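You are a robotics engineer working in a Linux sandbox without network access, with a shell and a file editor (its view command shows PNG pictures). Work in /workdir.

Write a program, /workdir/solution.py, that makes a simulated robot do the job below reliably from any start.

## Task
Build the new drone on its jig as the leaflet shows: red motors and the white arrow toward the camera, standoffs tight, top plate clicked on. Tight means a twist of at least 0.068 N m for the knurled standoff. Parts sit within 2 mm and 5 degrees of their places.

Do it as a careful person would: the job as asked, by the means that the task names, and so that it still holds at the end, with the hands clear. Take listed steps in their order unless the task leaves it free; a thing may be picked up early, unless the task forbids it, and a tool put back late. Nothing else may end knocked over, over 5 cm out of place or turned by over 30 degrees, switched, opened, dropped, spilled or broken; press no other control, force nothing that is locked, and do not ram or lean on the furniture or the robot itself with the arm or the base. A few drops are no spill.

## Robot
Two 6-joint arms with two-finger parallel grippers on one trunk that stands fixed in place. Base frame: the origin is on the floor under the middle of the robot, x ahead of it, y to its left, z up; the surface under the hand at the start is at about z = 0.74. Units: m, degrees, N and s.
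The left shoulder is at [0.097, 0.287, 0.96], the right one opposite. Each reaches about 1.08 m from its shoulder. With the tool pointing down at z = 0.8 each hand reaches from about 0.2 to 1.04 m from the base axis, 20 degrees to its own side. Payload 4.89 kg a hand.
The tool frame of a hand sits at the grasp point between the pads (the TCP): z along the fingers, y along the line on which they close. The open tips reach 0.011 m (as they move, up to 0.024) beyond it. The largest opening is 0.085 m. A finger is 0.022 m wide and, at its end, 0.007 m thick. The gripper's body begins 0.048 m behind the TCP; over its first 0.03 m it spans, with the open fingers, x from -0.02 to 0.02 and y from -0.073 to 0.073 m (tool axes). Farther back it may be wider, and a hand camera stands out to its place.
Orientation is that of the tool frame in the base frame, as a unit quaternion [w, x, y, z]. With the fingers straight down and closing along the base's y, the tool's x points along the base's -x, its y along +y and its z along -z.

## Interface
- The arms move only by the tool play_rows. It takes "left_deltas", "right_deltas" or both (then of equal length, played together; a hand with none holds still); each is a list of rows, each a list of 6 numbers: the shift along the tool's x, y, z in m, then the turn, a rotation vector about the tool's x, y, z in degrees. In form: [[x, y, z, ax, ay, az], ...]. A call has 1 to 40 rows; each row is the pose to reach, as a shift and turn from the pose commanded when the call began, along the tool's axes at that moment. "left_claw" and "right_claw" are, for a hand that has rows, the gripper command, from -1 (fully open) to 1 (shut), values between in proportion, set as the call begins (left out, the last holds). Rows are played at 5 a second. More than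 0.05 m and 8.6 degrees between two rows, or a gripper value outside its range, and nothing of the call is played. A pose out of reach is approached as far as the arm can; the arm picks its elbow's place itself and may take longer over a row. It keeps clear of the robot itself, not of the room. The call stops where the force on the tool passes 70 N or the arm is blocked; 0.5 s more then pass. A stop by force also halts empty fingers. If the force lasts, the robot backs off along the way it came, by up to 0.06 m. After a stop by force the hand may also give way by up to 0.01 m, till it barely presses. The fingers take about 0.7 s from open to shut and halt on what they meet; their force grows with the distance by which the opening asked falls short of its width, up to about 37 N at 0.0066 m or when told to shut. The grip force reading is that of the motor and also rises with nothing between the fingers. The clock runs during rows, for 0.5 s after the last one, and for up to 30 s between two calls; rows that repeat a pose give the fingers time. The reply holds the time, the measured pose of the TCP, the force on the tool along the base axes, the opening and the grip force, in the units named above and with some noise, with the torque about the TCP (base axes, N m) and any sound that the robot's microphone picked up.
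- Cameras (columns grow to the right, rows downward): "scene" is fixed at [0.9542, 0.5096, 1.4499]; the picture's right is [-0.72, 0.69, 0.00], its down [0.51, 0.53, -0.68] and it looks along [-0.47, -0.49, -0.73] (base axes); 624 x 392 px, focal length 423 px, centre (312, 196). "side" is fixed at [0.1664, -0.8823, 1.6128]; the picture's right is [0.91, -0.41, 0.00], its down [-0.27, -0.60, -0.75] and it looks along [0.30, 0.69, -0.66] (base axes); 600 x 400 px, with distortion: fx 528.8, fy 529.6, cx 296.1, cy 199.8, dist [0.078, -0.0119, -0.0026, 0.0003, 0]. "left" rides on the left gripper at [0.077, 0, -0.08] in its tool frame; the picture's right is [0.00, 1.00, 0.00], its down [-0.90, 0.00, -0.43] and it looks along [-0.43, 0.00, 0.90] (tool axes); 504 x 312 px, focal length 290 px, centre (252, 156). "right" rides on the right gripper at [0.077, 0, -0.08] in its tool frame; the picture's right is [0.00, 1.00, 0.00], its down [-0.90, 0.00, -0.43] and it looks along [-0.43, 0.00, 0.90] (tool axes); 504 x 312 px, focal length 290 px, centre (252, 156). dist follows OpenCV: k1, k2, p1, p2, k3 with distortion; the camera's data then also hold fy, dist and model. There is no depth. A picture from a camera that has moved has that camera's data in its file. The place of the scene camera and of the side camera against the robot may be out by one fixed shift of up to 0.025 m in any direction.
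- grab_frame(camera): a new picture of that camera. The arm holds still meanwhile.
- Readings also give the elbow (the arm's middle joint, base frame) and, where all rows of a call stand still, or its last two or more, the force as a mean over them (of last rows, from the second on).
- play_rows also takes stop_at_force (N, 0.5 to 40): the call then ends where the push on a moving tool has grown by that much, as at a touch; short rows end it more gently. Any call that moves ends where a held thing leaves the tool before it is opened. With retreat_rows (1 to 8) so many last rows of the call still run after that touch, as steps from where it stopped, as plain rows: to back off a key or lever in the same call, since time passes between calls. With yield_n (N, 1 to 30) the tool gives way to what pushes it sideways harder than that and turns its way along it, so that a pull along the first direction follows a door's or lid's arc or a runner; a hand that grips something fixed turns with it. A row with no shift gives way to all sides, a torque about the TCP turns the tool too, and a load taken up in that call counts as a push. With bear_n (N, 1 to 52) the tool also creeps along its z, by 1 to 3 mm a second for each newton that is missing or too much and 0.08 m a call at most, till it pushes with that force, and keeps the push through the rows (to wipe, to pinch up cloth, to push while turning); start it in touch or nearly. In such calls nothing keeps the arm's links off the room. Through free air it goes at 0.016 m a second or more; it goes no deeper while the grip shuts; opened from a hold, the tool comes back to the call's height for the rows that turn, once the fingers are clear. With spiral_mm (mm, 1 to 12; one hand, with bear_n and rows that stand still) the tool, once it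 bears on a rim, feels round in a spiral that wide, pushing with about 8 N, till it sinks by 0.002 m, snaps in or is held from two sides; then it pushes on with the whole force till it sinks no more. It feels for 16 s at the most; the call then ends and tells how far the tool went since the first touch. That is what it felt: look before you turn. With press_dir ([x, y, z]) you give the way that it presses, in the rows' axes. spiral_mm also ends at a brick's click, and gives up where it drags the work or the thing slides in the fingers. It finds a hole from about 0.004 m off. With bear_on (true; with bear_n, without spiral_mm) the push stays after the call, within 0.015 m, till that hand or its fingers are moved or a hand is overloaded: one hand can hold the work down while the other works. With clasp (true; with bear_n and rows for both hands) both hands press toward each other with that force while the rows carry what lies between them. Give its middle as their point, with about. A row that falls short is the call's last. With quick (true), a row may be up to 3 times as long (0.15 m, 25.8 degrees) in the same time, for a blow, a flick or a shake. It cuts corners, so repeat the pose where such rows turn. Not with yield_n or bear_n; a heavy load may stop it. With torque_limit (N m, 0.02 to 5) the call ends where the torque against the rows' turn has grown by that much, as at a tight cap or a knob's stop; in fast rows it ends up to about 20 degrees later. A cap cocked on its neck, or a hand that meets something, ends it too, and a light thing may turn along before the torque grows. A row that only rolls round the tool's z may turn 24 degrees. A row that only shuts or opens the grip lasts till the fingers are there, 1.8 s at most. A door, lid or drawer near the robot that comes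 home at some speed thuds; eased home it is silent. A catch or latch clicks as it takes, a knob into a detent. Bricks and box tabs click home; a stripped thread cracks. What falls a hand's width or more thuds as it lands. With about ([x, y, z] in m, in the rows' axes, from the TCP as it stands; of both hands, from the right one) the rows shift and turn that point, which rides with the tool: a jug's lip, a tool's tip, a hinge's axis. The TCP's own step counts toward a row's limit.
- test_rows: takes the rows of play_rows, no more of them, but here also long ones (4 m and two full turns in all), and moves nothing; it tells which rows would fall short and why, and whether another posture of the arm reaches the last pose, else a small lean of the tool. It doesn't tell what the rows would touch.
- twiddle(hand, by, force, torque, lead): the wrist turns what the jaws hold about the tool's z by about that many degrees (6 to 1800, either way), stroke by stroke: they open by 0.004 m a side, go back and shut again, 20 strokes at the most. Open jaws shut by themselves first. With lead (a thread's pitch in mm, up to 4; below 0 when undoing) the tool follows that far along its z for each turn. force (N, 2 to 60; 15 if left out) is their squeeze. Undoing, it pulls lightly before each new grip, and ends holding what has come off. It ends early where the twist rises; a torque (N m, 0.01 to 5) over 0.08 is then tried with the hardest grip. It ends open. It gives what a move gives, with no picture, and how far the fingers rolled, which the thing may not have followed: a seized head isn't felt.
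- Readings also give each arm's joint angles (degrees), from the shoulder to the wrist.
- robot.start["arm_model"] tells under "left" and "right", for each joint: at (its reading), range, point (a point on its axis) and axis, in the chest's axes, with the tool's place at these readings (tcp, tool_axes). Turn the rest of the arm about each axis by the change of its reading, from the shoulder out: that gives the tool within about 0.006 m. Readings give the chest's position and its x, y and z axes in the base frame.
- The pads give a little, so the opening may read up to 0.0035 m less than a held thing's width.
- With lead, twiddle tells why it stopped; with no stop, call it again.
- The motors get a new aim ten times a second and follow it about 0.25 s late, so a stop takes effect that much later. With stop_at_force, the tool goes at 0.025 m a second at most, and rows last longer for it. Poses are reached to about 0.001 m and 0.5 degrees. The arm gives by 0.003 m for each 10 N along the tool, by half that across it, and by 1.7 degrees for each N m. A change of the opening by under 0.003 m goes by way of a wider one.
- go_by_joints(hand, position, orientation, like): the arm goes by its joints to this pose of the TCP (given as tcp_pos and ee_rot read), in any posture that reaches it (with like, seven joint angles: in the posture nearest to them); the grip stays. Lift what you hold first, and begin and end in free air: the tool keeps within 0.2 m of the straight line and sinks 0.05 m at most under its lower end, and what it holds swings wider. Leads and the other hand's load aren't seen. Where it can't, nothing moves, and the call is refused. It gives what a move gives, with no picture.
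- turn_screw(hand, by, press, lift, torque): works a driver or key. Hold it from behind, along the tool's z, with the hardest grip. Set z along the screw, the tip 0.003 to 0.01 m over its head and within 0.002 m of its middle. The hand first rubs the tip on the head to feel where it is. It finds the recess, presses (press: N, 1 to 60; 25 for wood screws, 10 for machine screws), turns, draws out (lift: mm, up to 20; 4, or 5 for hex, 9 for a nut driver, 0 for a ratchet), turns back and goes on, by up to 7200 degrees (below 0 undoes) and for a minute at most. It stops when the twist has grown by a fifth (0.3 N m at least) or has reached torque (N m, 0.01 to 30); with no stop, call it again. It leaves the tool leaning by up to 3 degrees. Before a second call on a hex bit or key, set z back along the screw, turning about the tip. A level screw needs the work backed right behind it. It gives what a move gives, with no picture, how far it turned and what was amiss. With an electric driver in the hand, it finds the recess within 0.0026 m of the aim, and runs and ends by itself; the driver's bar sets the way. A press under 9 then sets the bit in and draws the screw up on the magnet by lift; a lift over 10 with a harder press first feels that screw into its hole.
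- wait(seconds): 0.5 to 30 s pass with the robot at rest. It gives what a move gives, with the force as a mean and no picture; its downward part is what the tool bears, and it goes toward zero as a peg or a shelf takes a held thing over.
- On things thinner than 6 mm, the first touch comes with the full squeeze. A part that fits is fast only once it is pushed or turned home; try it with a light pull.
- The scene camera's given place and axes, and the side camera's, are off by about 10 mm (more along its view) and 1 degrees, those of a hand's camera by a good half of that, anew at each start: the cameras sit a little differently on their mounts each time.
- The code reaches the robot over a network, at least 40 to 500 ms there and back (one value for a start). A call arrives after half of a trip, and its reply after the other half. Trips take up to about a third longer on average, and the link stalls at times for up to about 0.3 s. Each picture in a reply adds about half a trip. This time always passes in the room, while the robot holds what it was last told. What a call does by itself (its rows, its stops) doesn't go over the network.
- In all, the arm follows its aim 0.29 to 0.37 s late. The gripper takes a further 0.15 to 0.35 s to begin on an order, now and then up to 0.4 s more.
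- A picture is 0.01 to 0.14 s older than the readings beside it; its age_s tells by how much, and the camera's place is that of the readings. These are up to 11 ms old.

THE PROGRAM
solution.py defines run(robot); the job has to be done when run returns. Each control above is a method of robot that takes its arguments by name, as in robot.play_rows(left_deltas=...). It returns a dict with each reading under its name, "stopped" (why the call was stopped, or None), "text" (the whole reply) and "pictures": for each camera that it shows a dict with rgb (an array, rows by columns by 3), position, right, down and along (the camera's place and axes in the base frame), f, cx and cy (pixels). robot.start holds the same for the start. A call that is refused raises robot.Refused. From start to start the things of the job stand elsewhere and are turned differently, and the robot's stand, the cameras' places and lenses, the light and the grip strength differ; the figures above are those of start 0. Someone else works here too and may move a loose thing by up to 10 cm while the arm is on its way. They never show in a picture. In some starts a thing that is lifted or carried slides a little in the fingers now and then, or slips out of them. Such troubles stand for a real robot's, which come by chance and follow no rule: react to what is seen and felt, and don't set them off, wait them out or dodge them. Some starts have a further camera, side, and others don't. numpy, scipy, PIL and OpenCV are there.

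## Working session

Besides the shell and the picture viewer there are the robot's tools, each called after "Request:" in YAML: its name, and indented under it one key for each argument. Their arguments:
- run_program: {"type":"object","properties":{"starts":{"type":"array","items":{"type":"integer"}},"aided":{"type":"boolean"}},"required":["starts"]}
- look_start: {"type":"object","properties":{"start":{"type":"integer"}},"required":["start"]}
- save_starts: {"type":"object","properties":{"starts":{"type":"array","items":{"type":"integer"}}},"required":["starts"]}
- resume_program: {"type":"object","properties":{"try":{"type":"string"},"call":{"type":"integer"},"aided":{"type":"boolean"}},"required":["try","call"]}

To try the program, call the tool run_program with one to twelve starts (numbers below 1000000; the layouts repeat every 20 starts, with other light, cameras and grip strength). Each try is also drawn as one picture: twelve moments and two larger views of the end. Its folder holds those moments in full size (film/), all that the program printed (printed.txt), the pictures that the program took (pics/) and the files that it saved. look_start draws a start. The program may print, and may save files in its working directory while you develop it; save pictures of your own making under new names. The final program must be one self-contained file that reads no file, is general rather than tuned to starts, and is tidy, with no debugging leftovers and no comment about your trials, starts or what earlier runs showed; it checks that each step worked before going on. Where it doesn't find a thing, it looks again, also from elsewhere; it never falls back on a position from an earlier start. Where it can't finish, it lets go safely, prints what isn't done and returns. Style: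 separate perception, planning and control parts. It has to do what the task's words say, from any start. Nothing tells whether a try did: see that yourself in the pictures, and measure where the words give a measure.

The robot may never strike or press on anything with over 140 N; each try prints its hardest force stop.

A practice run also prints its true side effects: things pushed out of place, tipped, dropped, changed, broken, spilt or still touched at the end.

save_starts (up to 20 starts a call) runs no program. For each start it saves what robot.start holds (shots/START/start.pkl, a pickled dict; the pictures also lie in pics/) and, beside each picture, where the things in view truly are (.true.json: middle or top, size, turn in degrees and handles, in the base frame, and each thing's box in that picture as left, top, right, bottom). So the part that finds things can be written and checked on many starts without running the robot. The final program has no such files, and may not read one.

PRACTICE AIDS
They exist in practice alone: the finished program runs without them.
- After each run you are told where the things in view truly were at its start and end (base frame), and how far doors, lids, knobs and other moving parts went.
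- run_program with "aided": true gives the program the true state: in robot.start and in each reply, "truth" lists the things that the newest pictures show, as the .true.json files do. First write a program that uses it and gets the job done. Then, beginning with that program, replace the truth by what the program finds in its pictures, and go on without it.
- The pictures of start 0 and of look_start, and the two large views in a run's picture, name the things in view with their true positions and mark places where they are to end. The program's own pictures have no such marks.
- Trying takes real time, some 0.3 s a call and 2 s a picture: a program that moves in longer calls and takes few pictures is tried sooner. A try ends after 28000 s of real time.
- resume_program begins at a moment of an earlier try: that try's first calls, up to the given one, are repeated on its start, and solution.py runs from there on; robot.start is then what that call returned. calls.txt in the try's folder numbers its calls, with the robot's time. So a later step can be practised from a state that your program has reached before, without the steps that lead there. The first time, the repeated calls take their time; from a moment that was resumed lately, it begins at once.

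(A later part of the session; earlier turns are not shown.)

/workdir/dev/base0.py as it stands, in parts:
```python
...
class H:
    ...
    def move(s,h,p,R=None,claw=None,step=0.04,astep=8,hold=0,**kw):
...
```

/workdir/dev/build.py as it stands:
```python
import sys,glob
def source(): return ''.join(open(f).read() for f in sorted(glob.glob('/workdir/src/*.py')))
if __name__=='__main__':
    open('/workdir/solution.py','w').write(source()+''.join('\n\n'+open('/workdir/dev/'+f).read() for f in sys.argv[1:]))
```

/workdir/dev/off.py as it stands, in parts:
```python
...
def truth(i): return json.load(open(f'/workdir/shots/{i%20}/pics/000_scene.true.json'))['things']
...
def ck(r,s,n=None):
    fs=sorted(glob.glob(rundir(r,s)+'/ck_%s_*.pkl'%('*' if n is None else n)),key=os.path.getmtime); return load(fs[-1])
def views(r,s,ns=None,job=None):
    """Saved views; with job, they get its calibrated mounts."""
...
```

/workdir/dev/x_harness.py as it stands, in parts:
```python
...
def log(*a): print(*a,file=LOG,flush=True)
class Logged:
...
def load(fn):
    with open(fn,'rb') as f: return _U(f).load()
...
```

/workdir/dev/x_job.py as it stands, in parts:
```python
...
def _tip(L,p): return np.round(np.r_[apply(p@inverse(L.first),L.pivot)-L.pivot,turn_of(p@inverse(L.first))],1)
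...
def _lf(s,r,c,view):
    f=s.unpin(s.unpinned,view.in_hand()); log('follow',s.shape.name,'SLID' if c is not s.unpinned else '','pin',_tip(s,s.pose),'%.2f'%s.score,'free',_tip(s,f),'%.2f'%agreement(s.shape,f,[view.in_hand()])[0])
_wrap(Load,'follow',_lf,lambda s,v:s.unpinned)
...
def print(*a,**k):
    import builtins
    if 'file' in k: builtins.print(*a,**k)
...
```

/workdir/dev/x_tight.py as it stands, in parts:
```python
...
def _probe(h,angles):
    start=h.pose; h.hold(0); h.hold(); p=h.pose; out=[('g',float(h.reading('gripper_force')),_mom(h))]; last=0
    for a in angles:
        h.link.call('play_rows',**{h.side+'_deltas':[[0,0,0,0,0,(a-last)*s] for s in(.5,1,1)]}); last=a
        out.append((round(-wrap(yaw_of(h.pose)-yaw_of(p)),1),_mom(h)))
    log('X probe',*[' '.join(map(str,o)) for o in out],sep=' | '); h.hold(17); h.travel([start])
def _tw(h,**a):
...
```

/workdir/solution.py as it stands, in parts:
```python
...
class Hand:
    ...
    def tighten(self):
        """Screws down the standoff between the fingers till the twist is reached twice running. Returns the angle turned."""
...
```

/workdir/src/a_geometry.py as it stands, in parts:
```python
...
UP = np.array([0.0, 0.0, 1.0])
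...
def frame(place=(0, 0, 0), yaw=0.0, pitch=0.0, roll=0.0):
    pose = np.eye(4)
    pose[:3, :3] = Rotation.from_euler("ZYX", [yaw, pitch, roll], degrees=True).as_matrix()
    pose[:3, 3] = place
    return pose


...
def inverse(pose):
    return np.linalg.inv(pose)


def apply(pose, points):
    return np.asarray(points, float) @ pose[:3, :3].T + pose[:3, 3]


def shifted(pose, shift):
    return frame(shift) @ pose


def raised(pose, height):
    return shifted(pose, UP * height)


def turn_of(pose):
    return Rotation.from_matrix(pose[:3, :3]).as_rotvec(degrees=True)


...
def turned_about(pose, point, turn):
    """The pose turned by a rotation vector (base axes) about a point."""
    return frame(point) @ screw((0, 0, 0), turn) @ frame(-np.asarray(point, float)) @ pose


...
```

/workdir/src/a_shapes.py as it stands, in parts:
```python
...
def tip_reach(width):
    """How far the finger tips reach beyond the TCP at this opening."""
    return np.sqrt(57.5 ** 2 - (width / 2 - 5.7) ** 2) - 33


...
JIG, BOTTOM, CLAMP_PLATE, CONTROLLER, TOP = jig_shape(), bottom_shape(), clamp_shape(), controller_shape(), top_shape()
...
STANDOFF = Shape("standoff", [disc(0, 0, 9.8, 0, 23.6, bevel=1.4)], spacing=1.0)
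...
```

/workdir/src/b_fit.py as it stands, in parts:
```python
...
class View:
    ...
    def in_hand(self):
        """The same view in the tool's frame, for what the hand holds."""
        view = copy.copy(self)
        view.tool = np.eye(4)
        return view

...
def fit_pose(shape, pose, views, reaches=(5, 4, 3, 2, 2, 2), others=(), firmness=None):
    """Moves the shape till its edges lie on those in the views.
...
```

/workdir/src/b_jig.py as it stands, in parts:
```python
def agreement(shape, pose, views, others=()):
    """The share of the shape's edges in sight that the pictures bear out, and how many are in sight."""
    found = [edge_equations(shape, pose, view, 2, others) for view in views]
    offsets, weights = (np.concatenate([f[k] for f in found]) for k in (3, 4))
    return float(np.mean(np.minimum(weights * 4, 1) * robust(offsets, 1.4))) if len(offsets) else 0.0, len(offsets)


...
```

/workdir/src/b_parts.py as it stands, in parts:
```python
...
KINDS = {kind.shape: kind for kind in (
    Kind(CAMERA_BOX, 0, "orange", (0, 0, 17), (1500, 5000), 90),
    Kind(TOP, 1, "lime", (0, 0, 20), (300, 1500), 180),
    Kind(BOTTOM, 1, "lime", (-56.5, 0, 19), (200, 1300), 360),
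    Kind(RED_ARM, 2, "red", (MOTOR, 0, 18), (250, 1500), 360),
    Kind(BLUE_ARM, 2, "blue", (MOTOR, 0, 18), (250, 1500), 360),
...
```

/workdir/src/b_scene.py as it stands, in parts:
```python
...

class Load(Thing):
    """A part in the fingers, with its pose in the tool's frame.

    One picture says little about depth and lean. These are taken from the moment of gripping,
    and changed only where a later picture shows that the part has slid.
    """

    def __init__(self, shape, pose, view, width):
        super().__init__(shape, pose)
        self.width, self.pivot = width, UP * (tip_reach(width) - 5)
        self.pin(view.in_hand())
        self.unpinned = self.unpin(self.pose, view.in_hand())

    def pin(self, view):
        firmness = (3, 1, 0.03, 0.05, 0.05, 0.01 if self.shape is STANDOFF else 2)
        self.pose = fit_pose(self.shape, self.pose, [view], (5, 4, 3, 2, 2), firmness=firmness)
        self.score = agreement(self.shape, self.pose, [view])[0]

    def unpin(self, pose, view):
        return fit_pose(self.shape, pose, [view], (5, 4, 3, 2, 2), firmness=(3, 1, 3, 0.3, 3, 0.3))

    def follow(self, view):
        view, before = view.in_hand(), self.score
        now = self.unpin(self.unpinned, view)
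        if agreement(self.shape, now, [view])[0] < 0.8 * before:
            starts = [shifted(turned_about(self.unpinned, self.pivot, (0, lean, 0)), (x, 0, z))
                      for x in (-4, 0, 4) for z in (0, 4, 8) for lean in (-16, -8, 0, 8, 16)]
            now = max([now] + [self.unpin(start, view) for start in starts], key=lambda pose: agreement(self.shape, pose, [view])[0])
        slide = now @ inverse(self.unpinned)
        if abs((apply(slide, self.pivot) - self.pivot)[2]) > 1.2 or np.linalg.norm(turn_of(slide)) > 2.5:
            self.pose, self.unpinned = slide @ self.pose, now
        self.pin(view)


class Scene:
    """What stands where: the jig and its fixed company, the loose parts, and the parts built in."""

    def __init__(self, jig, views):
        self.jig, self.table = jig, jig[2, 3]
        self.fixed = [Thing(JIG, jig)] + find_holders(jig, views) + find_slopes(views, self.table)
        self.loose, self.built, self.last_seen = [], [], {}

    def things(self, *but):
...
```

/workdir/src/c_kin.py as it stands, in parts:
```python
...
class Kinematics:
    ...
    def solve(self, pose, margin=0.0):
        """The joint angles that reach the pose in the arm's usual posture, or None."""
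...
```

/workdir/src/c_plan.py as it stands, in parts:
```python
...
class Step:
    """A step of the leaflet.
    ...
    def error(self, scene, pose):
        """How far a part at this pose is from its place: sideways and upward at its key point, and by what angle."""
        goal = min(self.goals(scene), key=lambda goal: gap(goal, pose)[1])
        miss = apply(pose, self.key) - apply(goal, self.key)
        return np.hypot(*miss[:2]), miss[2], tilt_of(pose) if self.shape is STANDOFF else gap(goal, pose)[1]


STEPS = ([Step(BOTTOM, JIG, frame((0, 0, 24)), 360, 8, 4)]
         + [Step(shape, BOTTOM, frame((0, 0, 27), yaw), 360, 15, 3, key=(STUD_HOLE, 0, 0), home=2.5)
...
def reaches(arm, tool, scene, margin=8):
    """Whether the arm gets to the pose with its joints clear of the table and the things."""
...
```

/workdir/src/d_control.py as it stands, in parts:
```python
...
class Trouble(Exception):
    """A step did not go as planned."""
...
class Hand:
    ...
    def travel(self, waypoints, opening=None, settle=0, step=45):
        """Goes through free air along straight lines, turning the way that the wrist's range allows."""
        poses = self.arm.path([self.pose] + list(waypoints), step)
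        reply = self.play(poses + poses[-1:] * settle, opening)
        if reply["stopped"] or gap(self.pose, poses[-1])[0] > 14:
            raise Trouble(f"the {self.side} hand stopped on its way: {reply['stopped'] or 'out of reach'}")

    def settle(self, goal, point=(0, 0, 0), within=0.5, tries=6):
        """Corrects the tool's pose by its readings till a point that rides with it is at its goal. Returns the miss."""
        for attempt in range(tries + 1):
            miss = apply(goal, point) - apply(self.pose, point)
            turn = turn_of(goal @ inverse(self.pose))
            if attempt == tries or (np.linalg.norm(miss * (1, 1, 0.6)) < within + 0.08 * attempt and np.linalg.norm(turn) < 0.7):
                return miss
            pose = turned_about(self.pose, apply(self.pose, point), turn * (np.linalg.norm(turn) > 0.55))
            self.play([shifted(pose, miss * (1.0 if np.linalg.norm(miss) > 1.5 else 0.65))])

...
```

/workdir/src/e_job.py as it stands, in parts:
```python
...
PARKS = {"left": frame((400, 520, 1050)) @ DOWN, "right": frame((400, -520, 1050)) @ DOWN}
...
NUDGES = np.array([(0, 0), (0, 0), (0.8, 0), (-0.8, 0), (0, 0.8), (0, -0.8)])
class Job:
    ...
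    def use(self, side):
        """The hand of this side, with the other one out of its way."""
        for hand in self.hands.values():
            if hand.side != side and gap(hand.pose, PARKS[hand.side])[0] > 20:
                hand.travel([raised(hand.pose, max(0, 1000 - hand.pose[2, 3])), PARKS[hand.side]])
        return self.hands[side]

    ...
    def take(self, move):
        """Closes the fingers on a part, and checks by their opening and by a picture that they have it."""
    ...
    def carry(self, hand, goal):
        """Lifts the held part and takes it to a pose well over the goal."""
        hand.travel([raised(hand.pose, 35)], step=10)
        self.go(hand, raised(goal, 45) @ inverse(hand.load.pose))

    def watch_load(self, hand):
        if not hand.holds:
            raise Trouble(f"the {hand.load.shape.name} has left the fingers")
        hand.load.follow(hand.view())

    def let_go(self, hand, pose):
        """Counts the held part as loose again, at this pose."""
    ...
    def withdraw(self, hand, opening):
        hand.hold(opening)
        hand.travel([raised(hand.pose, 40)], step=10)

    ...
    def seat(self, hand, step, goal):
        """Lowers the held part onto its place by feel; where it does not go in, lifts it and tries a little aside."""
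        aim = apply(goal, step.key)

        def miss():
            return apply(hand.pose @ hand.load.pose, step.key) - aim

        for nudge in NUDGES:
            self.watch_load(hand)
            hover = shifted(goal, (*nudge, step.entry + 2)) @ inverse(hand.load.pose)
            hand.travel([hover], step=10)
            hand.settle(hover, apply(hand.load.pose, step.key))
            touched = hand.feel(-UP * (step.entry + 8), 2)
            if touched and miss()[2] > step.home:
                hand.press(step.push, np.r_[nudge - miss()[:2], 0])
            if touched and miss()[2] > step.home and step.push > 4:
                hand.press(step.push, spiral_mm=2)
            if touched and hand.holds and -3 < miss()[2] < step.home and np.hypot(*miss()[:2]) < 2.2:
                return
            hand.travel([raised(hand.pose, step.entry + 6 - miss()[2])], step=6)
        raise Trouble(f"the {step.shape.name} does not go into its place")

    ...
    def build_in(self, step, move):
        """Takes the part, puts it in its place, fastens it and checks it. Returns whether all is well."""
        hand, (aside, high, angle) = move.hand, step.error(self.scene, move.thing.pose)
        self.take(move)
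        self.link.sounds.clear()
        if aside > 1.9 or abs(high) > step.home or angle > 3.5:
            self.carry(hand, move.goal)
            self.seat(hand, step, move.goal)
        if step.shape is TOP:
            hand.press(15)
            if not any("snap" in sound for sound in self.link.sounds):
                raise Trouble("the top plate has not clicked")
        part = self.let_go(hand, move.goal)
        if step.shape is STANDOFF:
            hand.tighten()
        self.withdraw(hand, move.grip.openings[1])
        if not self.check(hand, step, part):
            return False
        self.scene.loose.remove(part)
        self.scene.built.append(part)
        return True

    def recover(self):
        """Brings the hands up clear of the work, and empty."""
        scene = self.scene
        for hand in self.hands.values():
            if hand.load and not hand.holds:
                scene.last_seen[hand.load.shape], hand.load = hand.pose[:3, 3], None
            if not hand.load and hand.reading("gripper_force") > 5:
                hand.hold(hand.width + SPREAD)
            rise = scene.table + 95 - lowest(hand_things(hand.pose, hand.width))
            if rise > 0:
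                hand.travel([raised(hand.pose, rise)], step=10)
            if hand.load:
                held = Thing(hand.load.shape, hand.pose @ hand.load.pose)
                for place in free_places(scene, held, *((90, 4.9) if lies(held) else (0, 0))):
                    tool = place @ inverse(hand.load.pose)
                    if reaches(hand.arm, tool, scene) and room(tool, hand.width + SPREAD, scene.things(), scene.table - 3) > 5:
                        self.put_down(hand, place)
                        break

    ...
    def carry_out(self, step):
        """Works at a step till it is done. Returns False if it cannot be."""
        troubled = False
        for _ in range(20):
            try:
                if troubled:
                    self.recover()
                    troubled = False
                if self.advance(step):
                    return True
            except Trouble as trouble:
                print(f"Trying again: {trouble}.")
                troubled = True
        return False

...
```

View /workdir/v/a.png

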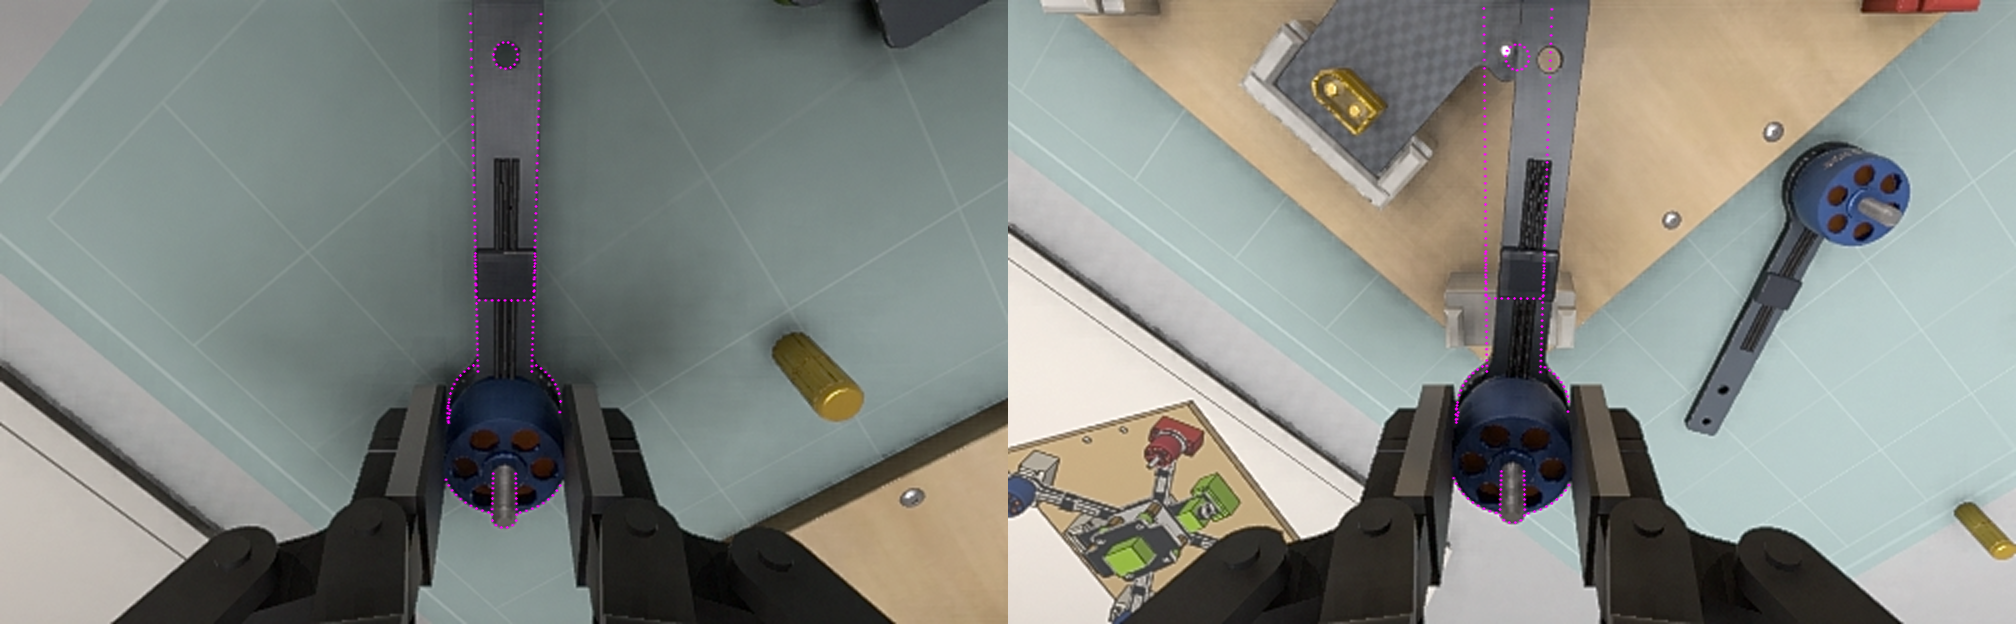

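```bash
cd /workdir; grep -oh "heard: .*" runs/01[78]*/log.txt | sort | uniq -c; python3 - <<'E'
s=open('src/b_scene.py').read()
a=s.index('class Load'); b=s.index('class Scene')
s=s[:a]+'''class Load(Thing):
    """A part in the fingers, with its pose in the tool's frame.

    One picture says little about depth and lean. These are taken from the moment of gripping,
    and changed only where a later picture shows that the part has slid.
    """

    def __init__(self, shape, pose, view, width):
        super().__init__(shape, pose)
        self.width, self.pivot = width, UP * (tip_reach(width) - 5)
        self.score, self.pose = self.fit(pose, view.in_hand(), pinned=True)
        self.unpinned = self.fit(self.pose, view.in_hand())[1]

    def fit(self, pose, view, pinned=False):
        """The score and the pose of the fit that begins at this pose."""
        firmness = (3, 1, 0.03, 0.05, 0.05, 0.01 if self.shape is STANDOFF else 2) if pinned else (3, 1, 3, 0.3, 3, 0.3)
        pose = fit_pose(self.shape, pose, [view], (5, 4, 3, 2, 2), firmness=firmness)
        return agreement(self.shape, pose, [view])[0], pose

    def follow(self, view):
        """Corrects the pose from a new picture. Returns whether the picture bears it out."""
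        view = view.in_hand()
        score, now = self.fit(self.unpinned, view)
        if score < 0.8 * self.score:
            slides = itertools.product((0, -4, 4), (0, 5), range(-14, 15, 7), [0] if self.shape is STANDOFF else range(-12, 13, 4))
            starts = [shifted(turned_about(self.unpinned, self.pivot, (0, lean, yaw)), (x, 0, z)) for x, z, lean, yaw in slides]
            _, now = max((self.fit(start, view) for start in starts), key=lambda fit: fit[0])
        slide = now @ inverse(self.unpinned)
        kept, slid = (self.fit(pose, view, pinned=True) for pose in (self.pose, slide @ self.pose))
        sunk = (apply(slide, self.pivot) - self.pivot)[2]
        if slid[0] > kept[0] + 0.1 or not -2 < sunk < 1.3 or np.linalg.norm(turn_of(slide)) > 3.5:
            kept, self.unpinned = slid, now
        score, self.pose = kept
        return score > 0.62 * self.score


'''+s[b:]
open('src/b_scene.py','w').write(s)

s=open('src/d_control.py').read()
s=s.replace('''    def settle(self, goal''','''    def risen(self, height):
        """The pose this much higher, or as high as the arm reaches."""
        poses = (raised(self.pose, max(height, 0) * share) for share in (1, 0.8, 0.6, 0.4, 0.2))
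        return next((pose for pose in poses if self.arm.solve(pose, 2) is not None), self.pose)

    def settle(self, goal''')
open('src/d_control.py','w').write(s)

s=open('src/e_job.py').read()
s=s.replace("hand.travel([raised(hand.pose, max(0, 1000 - hand.pose[2, 3])), PARKS[hand.side]])","hand.travel([hand.risen(1000 - hand.pose[2, 3]), PARKS[hand.side]])")
s=s.replace("hand.travel([raised(hand.pose, 35)], step=10)","hand.travel([hand.risen(35)], step=10)")
s=s.replace("hand.travel([raised(hand.pose, 40)], step=10)","hand.travel([hand.risen(40)], step=10)")
s=s.replace('''            if rise > 0:
                hand.travel([raised(hand.pose, rise)], step=10)''','''            if rise > 2:
                hand.travel([hand.risen(rise)], step=10)''')
s=s.replace('''    def watch_load(self, hand):
        if not hand.holds:
            raise Trouble(f"the {hand.load.shape.name} has left the fingers")
        hand.load.follow(hand.view())
''','''    def watch_load(self, hand):
        """Looks how the part sits in the fingers. Returns whether that could be made out."""
        if not hand.holds:
            raise Trouble(f"the {hand.load.shape.name} has left the fingers")
        return hand.load.follow(hand.view())
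''')
s=s.replace('''        for nudge in NUDGES:
            self.watch_load(hand)
''','''        for nudge in NUDGES:
            if not self.watch_load(hand):
                raise Trouble(f"the {step.shape.name} has slid in the fingers")
''')
s=s.replace('''        hand, (aside, high, angle) = move.hand, step.error(self.scene, move.thing.pose)
        self.take(move)
        self.link.sounds.clear()
        if aside > 1.9 or abs(high) > step.home or angle > 3.5:
''','''        hand, (aside, high, _) = move.hand, step.error(self.scene, move.thing.pose)
        self.take(move)
        if not (step.shape in (STANDOFF, TOP) and aside < 4 and high < step.home + 1):
''')
s=s.replace('''        troubled = False
        for _ in range(20):''','''        troubled = False
        self.link.sounds.clear()
        for _ in range(20):''')
open('src/e_job.py','w').write(s)
s=open('src/c_plan.py').read()
s=s.replace("Step(BOTTOM, JIG, frame((0, 0, 24)), 360, 8, 4)","Step(BOTTOM, JIG, frame((0, 0, 24)), 360, 8, 4, home=2.5)")
open('src/c_plan.py','w').write(s)
h=open('dev/x_job.py').read()
h=h.replace("f=s.unpin(s.unpinned,view.in_hand()); log('follow',s.shape.name,'SLID' if c is not s.unpinned else '','pin',_tip(s,s.pose),'%.2f'%s.score,'free',_tip(s,f),'%.2f'%agreement(s.shape,f,[view.in_hand()])[0])",
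"sc,f=s.fit(s.unpinned,view.in_hand()); log('follow',s.shape.name,'SLID' if c is not s.unpinned else '','pin',_tip(s,s.pose),'%.2f'%agreement(s.shape,s.pose,[view.in_hand()])[0],'free',_tip(s,f),'%.2f'%sc,'' if r else 'False')")
open('dev/x_job.py','w').write(h)
h=open('dev/x_tight.py').read()
h=h.replace("log('X probe',*[' '.join(map(str,o)) for o in out],sep=' | ')","log('X probe',' | '.join(' '.join(map(str,o)) for o in out))")
open('dev/x_tight.py','w').write(h)
E
grep -h "^X" runs/018*/log.txt | cut -c1-120 | awk '/X tw/{printf "%s ", $10} /X seat/{print}'; grep -A12 "X seat0" runs/018_start21/log.txt | cut -c1-150
cat > dev/t23.py <<'E'
# replays all load/follow pairs of runs through the present Load class
from off import *
import re
for r in map(int,sys.argv[1:]):
  for d in sorted(glob.glob('/workdir/runs/%03d_start*'%r)):
    s=int(d.split('start')[-1]); job=ck(r,s); n=None; L=None
    for l in open(d+'/log.txt'):
        if 'grab_frame' in l: n=int(l.split()[0][1:])
        m=re.match(r'load ([a-z ]+?) \[(.*?)\]\[(.*?)\]',l)
        if m:
            sh=[k for k in KINDS if k.name==m[1]][0]; v=views(r,s,[n],job)[0]; first=frame(np.array(m[2].split(),float),*np.array(m[3].split(),float))
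            L=Load(sh,first,v,{BOTTOM:21.8,CLAMP_PLATE:31.1,STANDOFF:9.9,CONTROLLER:28,TOP:24}.get(sh,27.6))
        if l.startswith('follow'):
            v=views(r,s,[n],job)[0]; u=L.unpinned; t=time.time(); ok=L.follow(v); t=time.time()-t
            if u is not L.unpinned or not ok or t>.5 or 'SLID' in l: print(r,s,n,L.shape.name,'SLID' if u is not L.unpinned else 'kept',ok,np.round(np.r_[apply(L.pose@inverse(first),L.pivot)-L.pivot,turn_of(L.pose@inverse(first))],1),'%.2f>%.2f'%(L.score,agreement(L.shape,L.pose,[v.in_hand()])[0]),'%.1fs'%t)
E
cd dev; python3 t23.py 17 18 2>&1 | grep -v Warn | tail -30
```

```text
      4 heard: snap 
0.5} 0.5} X seat0 yaw [(-109.0, 0.786, 0)]
0.5} 0.5} X seat0 yaw [(-7.0, 0.786, 0)]
0.5} 0.5} X seat0 yaw [(-126.0, 0.786, 0)]
0.5} 0.5} X seat0 yaw [(-23.0, 0.786, 0)]
0.5} 0.5} X seat0 yaw [(-156.0, 0.786, 0)]
0.5} 0.5} X seat0 yaw [(-152.0, 0.786, 0)]
0.5} 0.5} X seat0 yaw [(97.0, 0.786, 0)]
0.5} 0.5} X seat0 yaw [(76.0, 0.786, 0)]
0.5} 0.5} X seat0 yaw [(-26.0, 0.786, 0)]
0.5} 0.5} X seat0 yaw [(-153.0, 0.786, 0)]
X seat0 yaw [(-109.0, 0.786, 0)]
  #273 585s l rows2 {'claw': 1.0} [567.4 -29.2 813.2] F [-1.4, 0.5, -0.6] w9.4 g38   
  #274 586s l rows2  [567.4 -29.2 813.2] F [0.5, -0.5, 0.7] w9.4 g38   
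  #275 588s r wait {'seconds': 0.5} [ 396.3 -518.4 1049.1] F [1.0, -0.3, 0.4] w85.1 g0   
  #276 589s r wait {'seconds': 0.5} [ 396.3 -518.4 1049.1] F [1.2, 0.2, -0.2] w85.1 g0   
  #277 590s r wait {'seconds': 0.5} [ 396.3 -518.4 1049.1] F [0.8, -0.5, 0.1] w85.1 g0   
  #278 592s l rows3  [567.4 -29.2 813.2] F [0.2, 0.0, 0.4] w9.4 g37   
  #279 593s r wait {'seconds': 0.5} [ 396.3 -518.4 1049.1] F [0.1, -0.6, 0.7] w85.1 g0   
  #280 594s r wait {'seconds': 0.5} [ 396.3 -518.4 1049.1] F [-0.3, 0.3, 0.2] w85.1 g0   
  #281 596s r wait {'seconds': 0.5} [ 396.3 -518.4 1049.1] F [0.6, 0.3, -0.2] w85.1 g0   
  #282 597s l rows3  [567.4 -29.2 813.1] F [-0.4, -0.1, 0.1] w9.9 g38   
  #283 599s r wait {'seconds': 0.5} [ 396.3 -518.4 1049.1] F [0.5, -0.5, 0.3] w85.1 g0   
  #284 600s r wait {'seconds': 0.5} [ 396.3 -518.4 1049.1] F [0.0, -0.2, 0.7] w85.1 g0   
17 14 668 top plate SLID True [ 1.   0.   3.4 -0.  -5.1 -0.3] 0.73>0.61 0.1s
17 14 677 top plate SLID True [ 0.2 -0.1  4.7 -0.  -1.9  0.3] 0.73>0.70 0.1s
18 26 70 clamp plate SLID True [ 0.4  0.3  2.1  0.   0.2 -0.1] 0.79>0.71 0.1s
18 29 71 bottom plate SLID True [-0.3  0.8  0.5 -0.1 -1.8  0. ] 0.75>0.75 0.1s
18 31 262 clamp plate kept True [ 0.2 -0.4  0.   0.   0.   0.2] 0.80>0.78 0.1s
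18 32 208 blue motor arm SLID True [-0.8  0.3  0.4 -0.1 -2.   4.9] 0.76>0.80 5.5s
18 35 94 bottom plate SLID True [-0.2 -0.7  0.3 -0.1 -2.   0.2] 0.80>0.79 0.1s
18 36 74 standoff SLID True [-0.4  0.2  0.8 -0.  -1.4 -0. ] 0.59>0.90 0.0s
18 39 141 red motor arm kept True [-0.9 -0.1  0.   0.   0.   0. ] 0.62>0.78 0.1s
```

```bash
cd /workdir; cat > dev/mock.py <<'E'
# smoke test of dev hooks: a robot whose hand simply goes where it is told
from off import *
job=ck(18,21); h=job.hands['left']
class M:
    class Refused(Exception): pass
    def __init__(s): s.start=dict(job.link.readings); s.pic=pickle.load(open('/workdir/shots/0/start.pkl','rb'))['pictures']
    def r(s,**k): return dict(s.start,text='ok time: 1',stopped=None,pictures=s.pic,truth=truth(0))|k
    def wait(s,seconds): return s.r()
    def grab_frame(s,camera): return s.r()
    def play_rows(s,**k): return s.r()
    def twiddle(s,**k): return s.r(**{'fingers rolled':700.,'stopped':'the twist at the wrist rose to the torque asked for'})
os.chdir('/tmp'); ROBOT=Logged(M()); job.link.robot=ROBOT; JOB=job
exec(open('/workdir/dev/x_job.py').read()); exec(open('/workdir/dev/'+sys.argv[1]).read())
for k in range(4): h.tighten()
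os.system('grep -v "^  #" /tmp/log.txt | cut -c1-200 | head -12')
E
cd dev; python3 mock.py x_tight.py 2>&1 | tail -14; cd ..; python3 dev/build.py x_harness.py x_job.py x_tight.py; python3 -m pyflakes solution.py 2>/dev/null | head
```

```text
X tw {'by': 1800, 'force': 15, 'torque': 0.1, 'lead': 0.5} 700.0 the twist at the wrist rose to the torque asked for
X seat0 yaw []
X probe g 0.0 [-0.02 -0.02 -0.02] | -0.0 [-0.02 -0.02 -0.02] | -0.0 [-0.02 -0.02 -0.02] | -0.0 [-0.02 -0.02 -0.02]
X fwd yaw []
X probe g 0.0 [-0.02 -0.02 -0.02] | -0.0 [-0.02 -0.02 -0.02] | -0.0 [-0.02 -0.02 -0.02] | -0.0 [-0.02 -0.02 -0.02] | -0.0 [-0.02 -0.02 -0.02] | -0.0 [-0.02 -0.02 -0.02]
X undo yaw []
X tw {'by': 120, 'force': 15, 'torque': 0.1} 700.0 the twist at the wrist rose to the torque asked for
X again yaw []
TIGHT 700.0
X tw {'by': 1800, 'force': 15, 'torque': 0.1, 'lead': 0.5} 700.0 the twist at the wrist rose to the torque asked for
X seat1 yaw []
X tw {'by': 60, 'force': 15, 'torque': 0.1} 700.0 the twist at the wrist rose to the torque asked for
```

Request:
run_program:
  starts: [26,29,54,59,50,41,40,42,53,58,55,52]
  aided: true

```text
start 26: the program ran to its end; ended at 1621 s after 691 calls; force stops 0; side effects: none; picture: runs/019_start26/film.png
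truly, at the start (base frame, m): bottom plate middle [0.692, 0.045, 0.757], turned -176.0 degrees; red motor arm middle [0.706, -0.421, 0.76], turned 58.0 degrees; red motor arm middle [0.84, -0.079, 0.76], turned 57.0 degrees; blue motor arm middle [0.806, 0.198, 0.76], turned -84.0 degrees; blue motor arm middle [0.833, -0.323, 0.76], turned -94.0 degrees; clamp plate middle [0.729, -0.152, 0.755], turned 144.0 degrees; flight controller middle [0.712, -0.231, 0.745], turned 111.0 degrees; knurled standoff middle [0.534, -0.197, 0.752], turned -106.0 degrees; knurled standoff middle [0.562, -0.166, 0.752], turned 16.0 degrees; knurled standoff middle [0.583, -0.371, 0.752], turned -144.0 degrees; knurled standoff middle [0.563, -0.126, 0.752], turned -81.0 degrees; top plate middle [0.604, -0.283, 0.751], turned -167.0 degrees; camera box middle [0.606, 0.275, 0.75], turned -85.0 degrees; brown flat box right side middle [0.655, 0.393, 0.741], turned to -0.0 degrees (shut 90.0, open 0.0); brown flat box right front ear middle [0.558, 0.393, 0.741], turned to -0.0 degrees (shut 90.0, open 0.0); brown flat box right back ear middle [0.75, 0.393, 0.741], turned to 0.0 degrees (shut 90.0, open 0.0)
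truly, at the end (base frame, m): bottom plate middle [0.696, -0.1, 0.776], turned -90.0 degrees; red motor arm middle [0.649, -0.053, 0.787], turned 135.0 degrees; red motor arm middle [0.649, -0.148, 0.787], turned -135.0 degrees; blue motor arm middle [0.744, -0.148, 0.787], turned -45.0 degrees; blue motor arm middle [0.744, -0.053, 0.787], turned 46.0 degrees; clamp plate middle [0.697, -0.1, 0.779], turned -180.0 degrees; flight controller middle [0.697, -0.1, 0.781], turned -90.0 degrees; knurled standoff middle [0.675, -0.079, 0.786], turned -179.0 degrees; knurled standoff middle [0.676, -0.121, 0.786], turned 23.0 degrees; knurled standoff middle [0.717, -0.079, 0.786], turned -123.0 degrees; knurled standoff middle [0.718, -0.121, 0.786], turned -153.0 degrees; top plate middle [0.696, -0.1, 0.803], turned -90.0 degrees; brown flat box right front ear middle [0.558, 0.393, 0.741], turned to -0.0 degrees (shut 90.0, open 0.0); camera box middle [0.606, 0.275, 0.75], turned -85.0 degrees
truly, parts that move: brown flat box right side turns from 90 (shut) to 0 (open) degrees: -0 at the start, -0 to -0 on the way, -0 at the end; brown flat box right front ear turns from 90 (shut) to 0 (open) degrees: -0 at the start, -0 to -0 on the way, -0 at the end; brown flat box right back ear turns from 90 (shut) to 0 (open) degrees: 0 at the start, 0 to 0 on the way, 0 at the end; brown flat box front wall turns from 90 (shut) to 0 (open) degrees: -0 at the start, -0 to -0 on the way, -0 at the end; brown flat box inner wall turns from 90 (shut) to 0 (open) degrees: -0 at the start, -0 to -0 on the way, -0 at the end; brown flat box right lid wing turns from 90 (shut) to 0 (open) degrees: 0 at the start, 0 to 0 on the way, 0 at the end

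start 29: the program ran to its end; ended at 1572 s after 588 calls; force stops 0; side effects: none; picture: runs/019_start29/film.png
truly, at the start (base frame, m): bottom plate middle [0.497, 0.155, 0.763], turned 58.0 degrees; red motor arm middle [0.534, -0.401, 0.76], turned 111.0 degrees; red motor arm middle [0.757, 0.191, 0.76], turned -97.0 degrees; blue motor arm middle [0.787, 0.053, 0.76], turned 88.0 degrees; blue motor arm middle [0.698, -0.265, 0.76], turned 8.0 degrees; clamp plate middle [0.783, -0.392, 0.747], turned -143.0 degrees; flight controller middle [0.507, 0.052, 0.745], turned 4.0 degrees; knurled standoff middle [0.701, 0.146, 0.752], turned -160.0 degrees; knurled standoff middle [0.701, 0.104, 0.752], turned -45.0 degrees; knurled standoff middle [0.529, -0.131, 0.745], turned -95.0 degrees; knurled standoff middle [0.796, -0.064, 0.752], turned -136.0 degrees; top plate middle [0.498, -0.205, 0.751], turned 132.0 degrees; brown flat box right side middle [0.605, 0.393, 0.741], turned to -0.0 degrees (shut 90.0, open 0.0); brown flat box right back ear middle [0.7, 0.393, 0.741], turned to 0.0 degrees (shut 90.0, open 0.0); camera box middle [0.556, 0.275, 0.75], turned -85.0 degrees; brown flat box right front ear middle [0.508, 0.393, 0.741], turned to -0.0 degrees (shut 90.0, open 0.0)
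truly, at the end (base frame, m): bottom plate middle [0.645, -0.1, 0.776], turned -90.0 degrees; red motor arm middle [0.598, -0.147, 0.787], turned -135.0 degrees; red motor arm middle [0.598, -0.053, 0.787], turned 135.0 degrees; blue motor arm middle [0.693, -0.148, 0.787], turned -45.0 degrees; blue motor arm middle [0.693, -0.052, 0.787], turned 45.0 degrees; clamp plate middle [0.646, -0.1, 0.779], turned 180.0 degrees; flight controller middle [0.645, -0.1, 0.781], turned -90.0 degrees; knurled standoff middle [0.667, -0.079, 0.786], turned -143.0 degrees; knurled standoff middle [0.625, -0.079, 0.786], turned -114.0 degrees; knurled standoff middle [0.666, -0.121, 0.786], turned -84.0 degrees; knurled standoff middle [0.624, -0.121, 0.786], turned -126.0 degrees; top plate middle [0.646, -0.1, 0.803], turned 89.0 degrees; brown flat box inner wall middle [0.453, 0.5, 0.741], turned to -0.0 degrees (shut 90.0, open 0.0); brown flat box wall top middle [0.481, 0.5, 0.741], turned to -0.0 degrees (shut 90.0, open 0.0); brown flat box front wall middle [0.509, 0.5, 0.741], turned to -0.0 degrees (shut 90.0, open 0.0); brown flat box left front ear middle [0.508, 0.607, 0.741], turned to -0.0 degrees (shut 90.0, open 0.0)
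truly, parts that move: brown flat box right side turns from 90 (shut) to 0 (open) degrees: -0 at the start, -0 to -0 on the way, -0 at the end; brown flat box right back ear turns from 90 (shut) to 0 (open) degrees: 0 at the start, 0 to 0 on the way, 0 at the end; brown flat box right front ear turns from 90 (shut) to 0 (open) degrees: -0 at the start, -0 to -0 on the way, -0 at the end; brown flat box inner wall turns from 90 (shut) to 0 (open) degrees: -0 at the start, -0 to -0 on the way, -0 at the end; brown flat box wall top turns from 90 (shut) to 0 (open) degrees: -0 at the start, -0 to -0 on the way, -0 at the end; brown flat box front wall turns from 90 (shut) to 0 (open) degrees: -0 at the start, -0 to -0 on the way, -0 at the end; brown flat box left front ear turns from 90 (shut) to 0 (open) degrees: -0 at the start, -0 to -0 on the way, -0 at the end; brown flat box right lid wing turns from 90 (shut) to 0 (open) degrees: 0 at the start, 0 to 0 on the way, 0 at the end

start 54: the program ran to its end; ended at 1364 s after 617 calls; force stops 0; side effects: none; picture: runs/019_start54/film.png
truly, at the start (base frame, m): bottom plate middle [0.5, 0.315, 0.762], turned 116.0 degrees; red motor arm middle [0.657, -0.113, 0.76], turned 82.0 degrees; red motor arm middle [0.731, 0.38, 0.76], turned -172.0 degrees; blue motor arm middle [0.694, 0.244, 0.76], turned 138.0 degrees; blue motor arm middle [0.479, -0.069, 0.76], turned -119.0 degrees; clamp plate middle [0.576, -0.138, 0.747], turned -172.0 degrees; flight controller middle [0.588, -0.073, 0.745], turned 35.0 degrees; knurled standoff middle [0.783, 0.073, 0.752], turned 72.0 degrees; knurled standoff middle [0.547, 0.168, 0.745], turned -2.0 degrees; knurled standoff middle [0.514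, 0.039, 0.752], turned 32.0 degrees; knurled standoff middle [0.778, -0.002, 0.752], turned -25.0 degrees; top plate middle [0.751, -0.16, 0.751], turned 12.0 degrees; camera box middle [0.556, 0.425, 0.75], turned -85.0 degrees; brown flat box right side middle [0.605, 0.543, 0.741], turned to -0.0 degrees (shut 90.0, open 0.0); brown flat box right back ear middle [0.7, 0.543, 0.741], turned to 0.0 degrees (shut 90.0, open 0.0); brown flat box right front ear middle [0.508, 0.543, 0.741], turned to -0.0 degrees (shut 90.0, open 0.0)
truly, at the end (base frame, m): bottom plate middle [0.646, 0.05, 0.776], turned -90.0 degrees; red motor arm middle [0.599, 0.097, 0.787], turned 135.0 degrees; red motor arm middle [0.598, 0.002, 0.787], turned -135.0 degrees; blue motor arm middle [0.693, 0.097, 0.787], turned 45.0 degrees; blue motor arm middle [0.693, 0.002, 0.787], turned -45.0 degrees; clamp plate middle [0.646, 0.049, 0.779], turned 180.0 degrees; flight controller middle [0.646, 0.049, 0.781], turned -90.0 degrees; knurled standoff middle [0.667, 0.071, 0.786], turned 89.0 degrees; knurled standoff middle [0.667, 0.029, 0.786], turned -58.0 degrees; knurled standoff middle [0.625, 0.071, 0.786], turned -42.0 degrees; knurled standoff middle [0.625, 0.029, 0.786], turned -165.0 degrees; top plate middle [0.646, 0.05, 0.803], turned 90.0 degrees; brown flat box right front ear middle [0.508, 0.543, 0.741], turned to -0.0 degrees (shut 90.0, open 0.0); brown flat box inner wall middle [0.453, 0.65, 0.741], turned to -0.0 degrees (shut 90.0, open 0.0); brown flat box wall top middle [0.481, 0.65, 0.741], turned to -0.0 degrees (shut 90.0, open 0.0); camera box middle [0.556, 0.425, 0.75], turned -85.0 degrees
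truly, parts that move: brown flat box right side turns from 90 (shut) to 0 (open) degrees: -0 at the start, -0 to -0 on the way, -0 at the end; brown flat box right back ear turns from 90 (shut) to 0 (open) degrees: 0 at the start, 0 to 0 on the way, 0 at the end; brown flat box right front ear turns from 90 (shut) to 0 (open) degrees: -0 at the start, -0 to -0 on the way, -0 at the end; brown flat box inner wall turns from 90 (shut) to 0 (open) degrees: -0 at the start, -0 to -0 on the way, -0 at the end; brown flat box wall top turns from 90 (shut) to 0 (open) degrees: -0 at the start, -0 to -0 on the way, -0 at the end; brown flat box right lid wing turns from 90 (shut) to 0 (open) degrees: 0 at the start, 0 to 0 on the way, 0 at the end

start 59: the program ran to its end; ended at 1292 s after 573 calls; force stops 0; side effects: none; picture: runs/019_start59/film.png
truly, at the start (base frame, m): bottom plate middle [0.334, 0.227, 0.752], turned -177.0 degrees; red motor arm middle [0.52, -0.228, 0.76], turned -179.0 degrees; red motor arm middle [0.469, 0.149, 0.76], turned 31.0 degrees; blue motor arm middle [0.721, 0.337, 0.76], turned -105.0 degrees; blue motor arm middle [0.59, 0.212, 0.76], turned 108.0 degrees; clamp plate middle [0.361, -0.129, 0.758], turned 18.0 degrees; knurled standoff middle [0.394, -0.056, 0.752], turned -115.0 degrees; knurled standoff middle [0.419, 0.069, 0.752], turned 102.0 degrees; knurled standoff middle [0.318, 0.032, 0.752], turned -128.0 degrees; knurled standoff middle [0.429, -0.287, 0.752], turned 177.0 degrees; top plate middle [0.649, -0.143, 0.752], turned -146.0 degrees; camera box middle [0.456, 0.375, 0.75], turned -85.0 degrees; drone leaflet middle [0.828, -0.01, 0.873], turned -90.0 degrees; brown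 flat box right side middle [0.505, 0.493, 0.741], turned to -0.0 degrees (shut 90.0, open 0.0); brown flat box right back ear middle [0.6, 0.493, 0.741], turned to 0.0 degrees (shut 90.0, open 0.0); brown flat box right front ear middle [0.408, 0.493, 0.741], turned to -0.0 degrees (shut 90.0, open 0.0)
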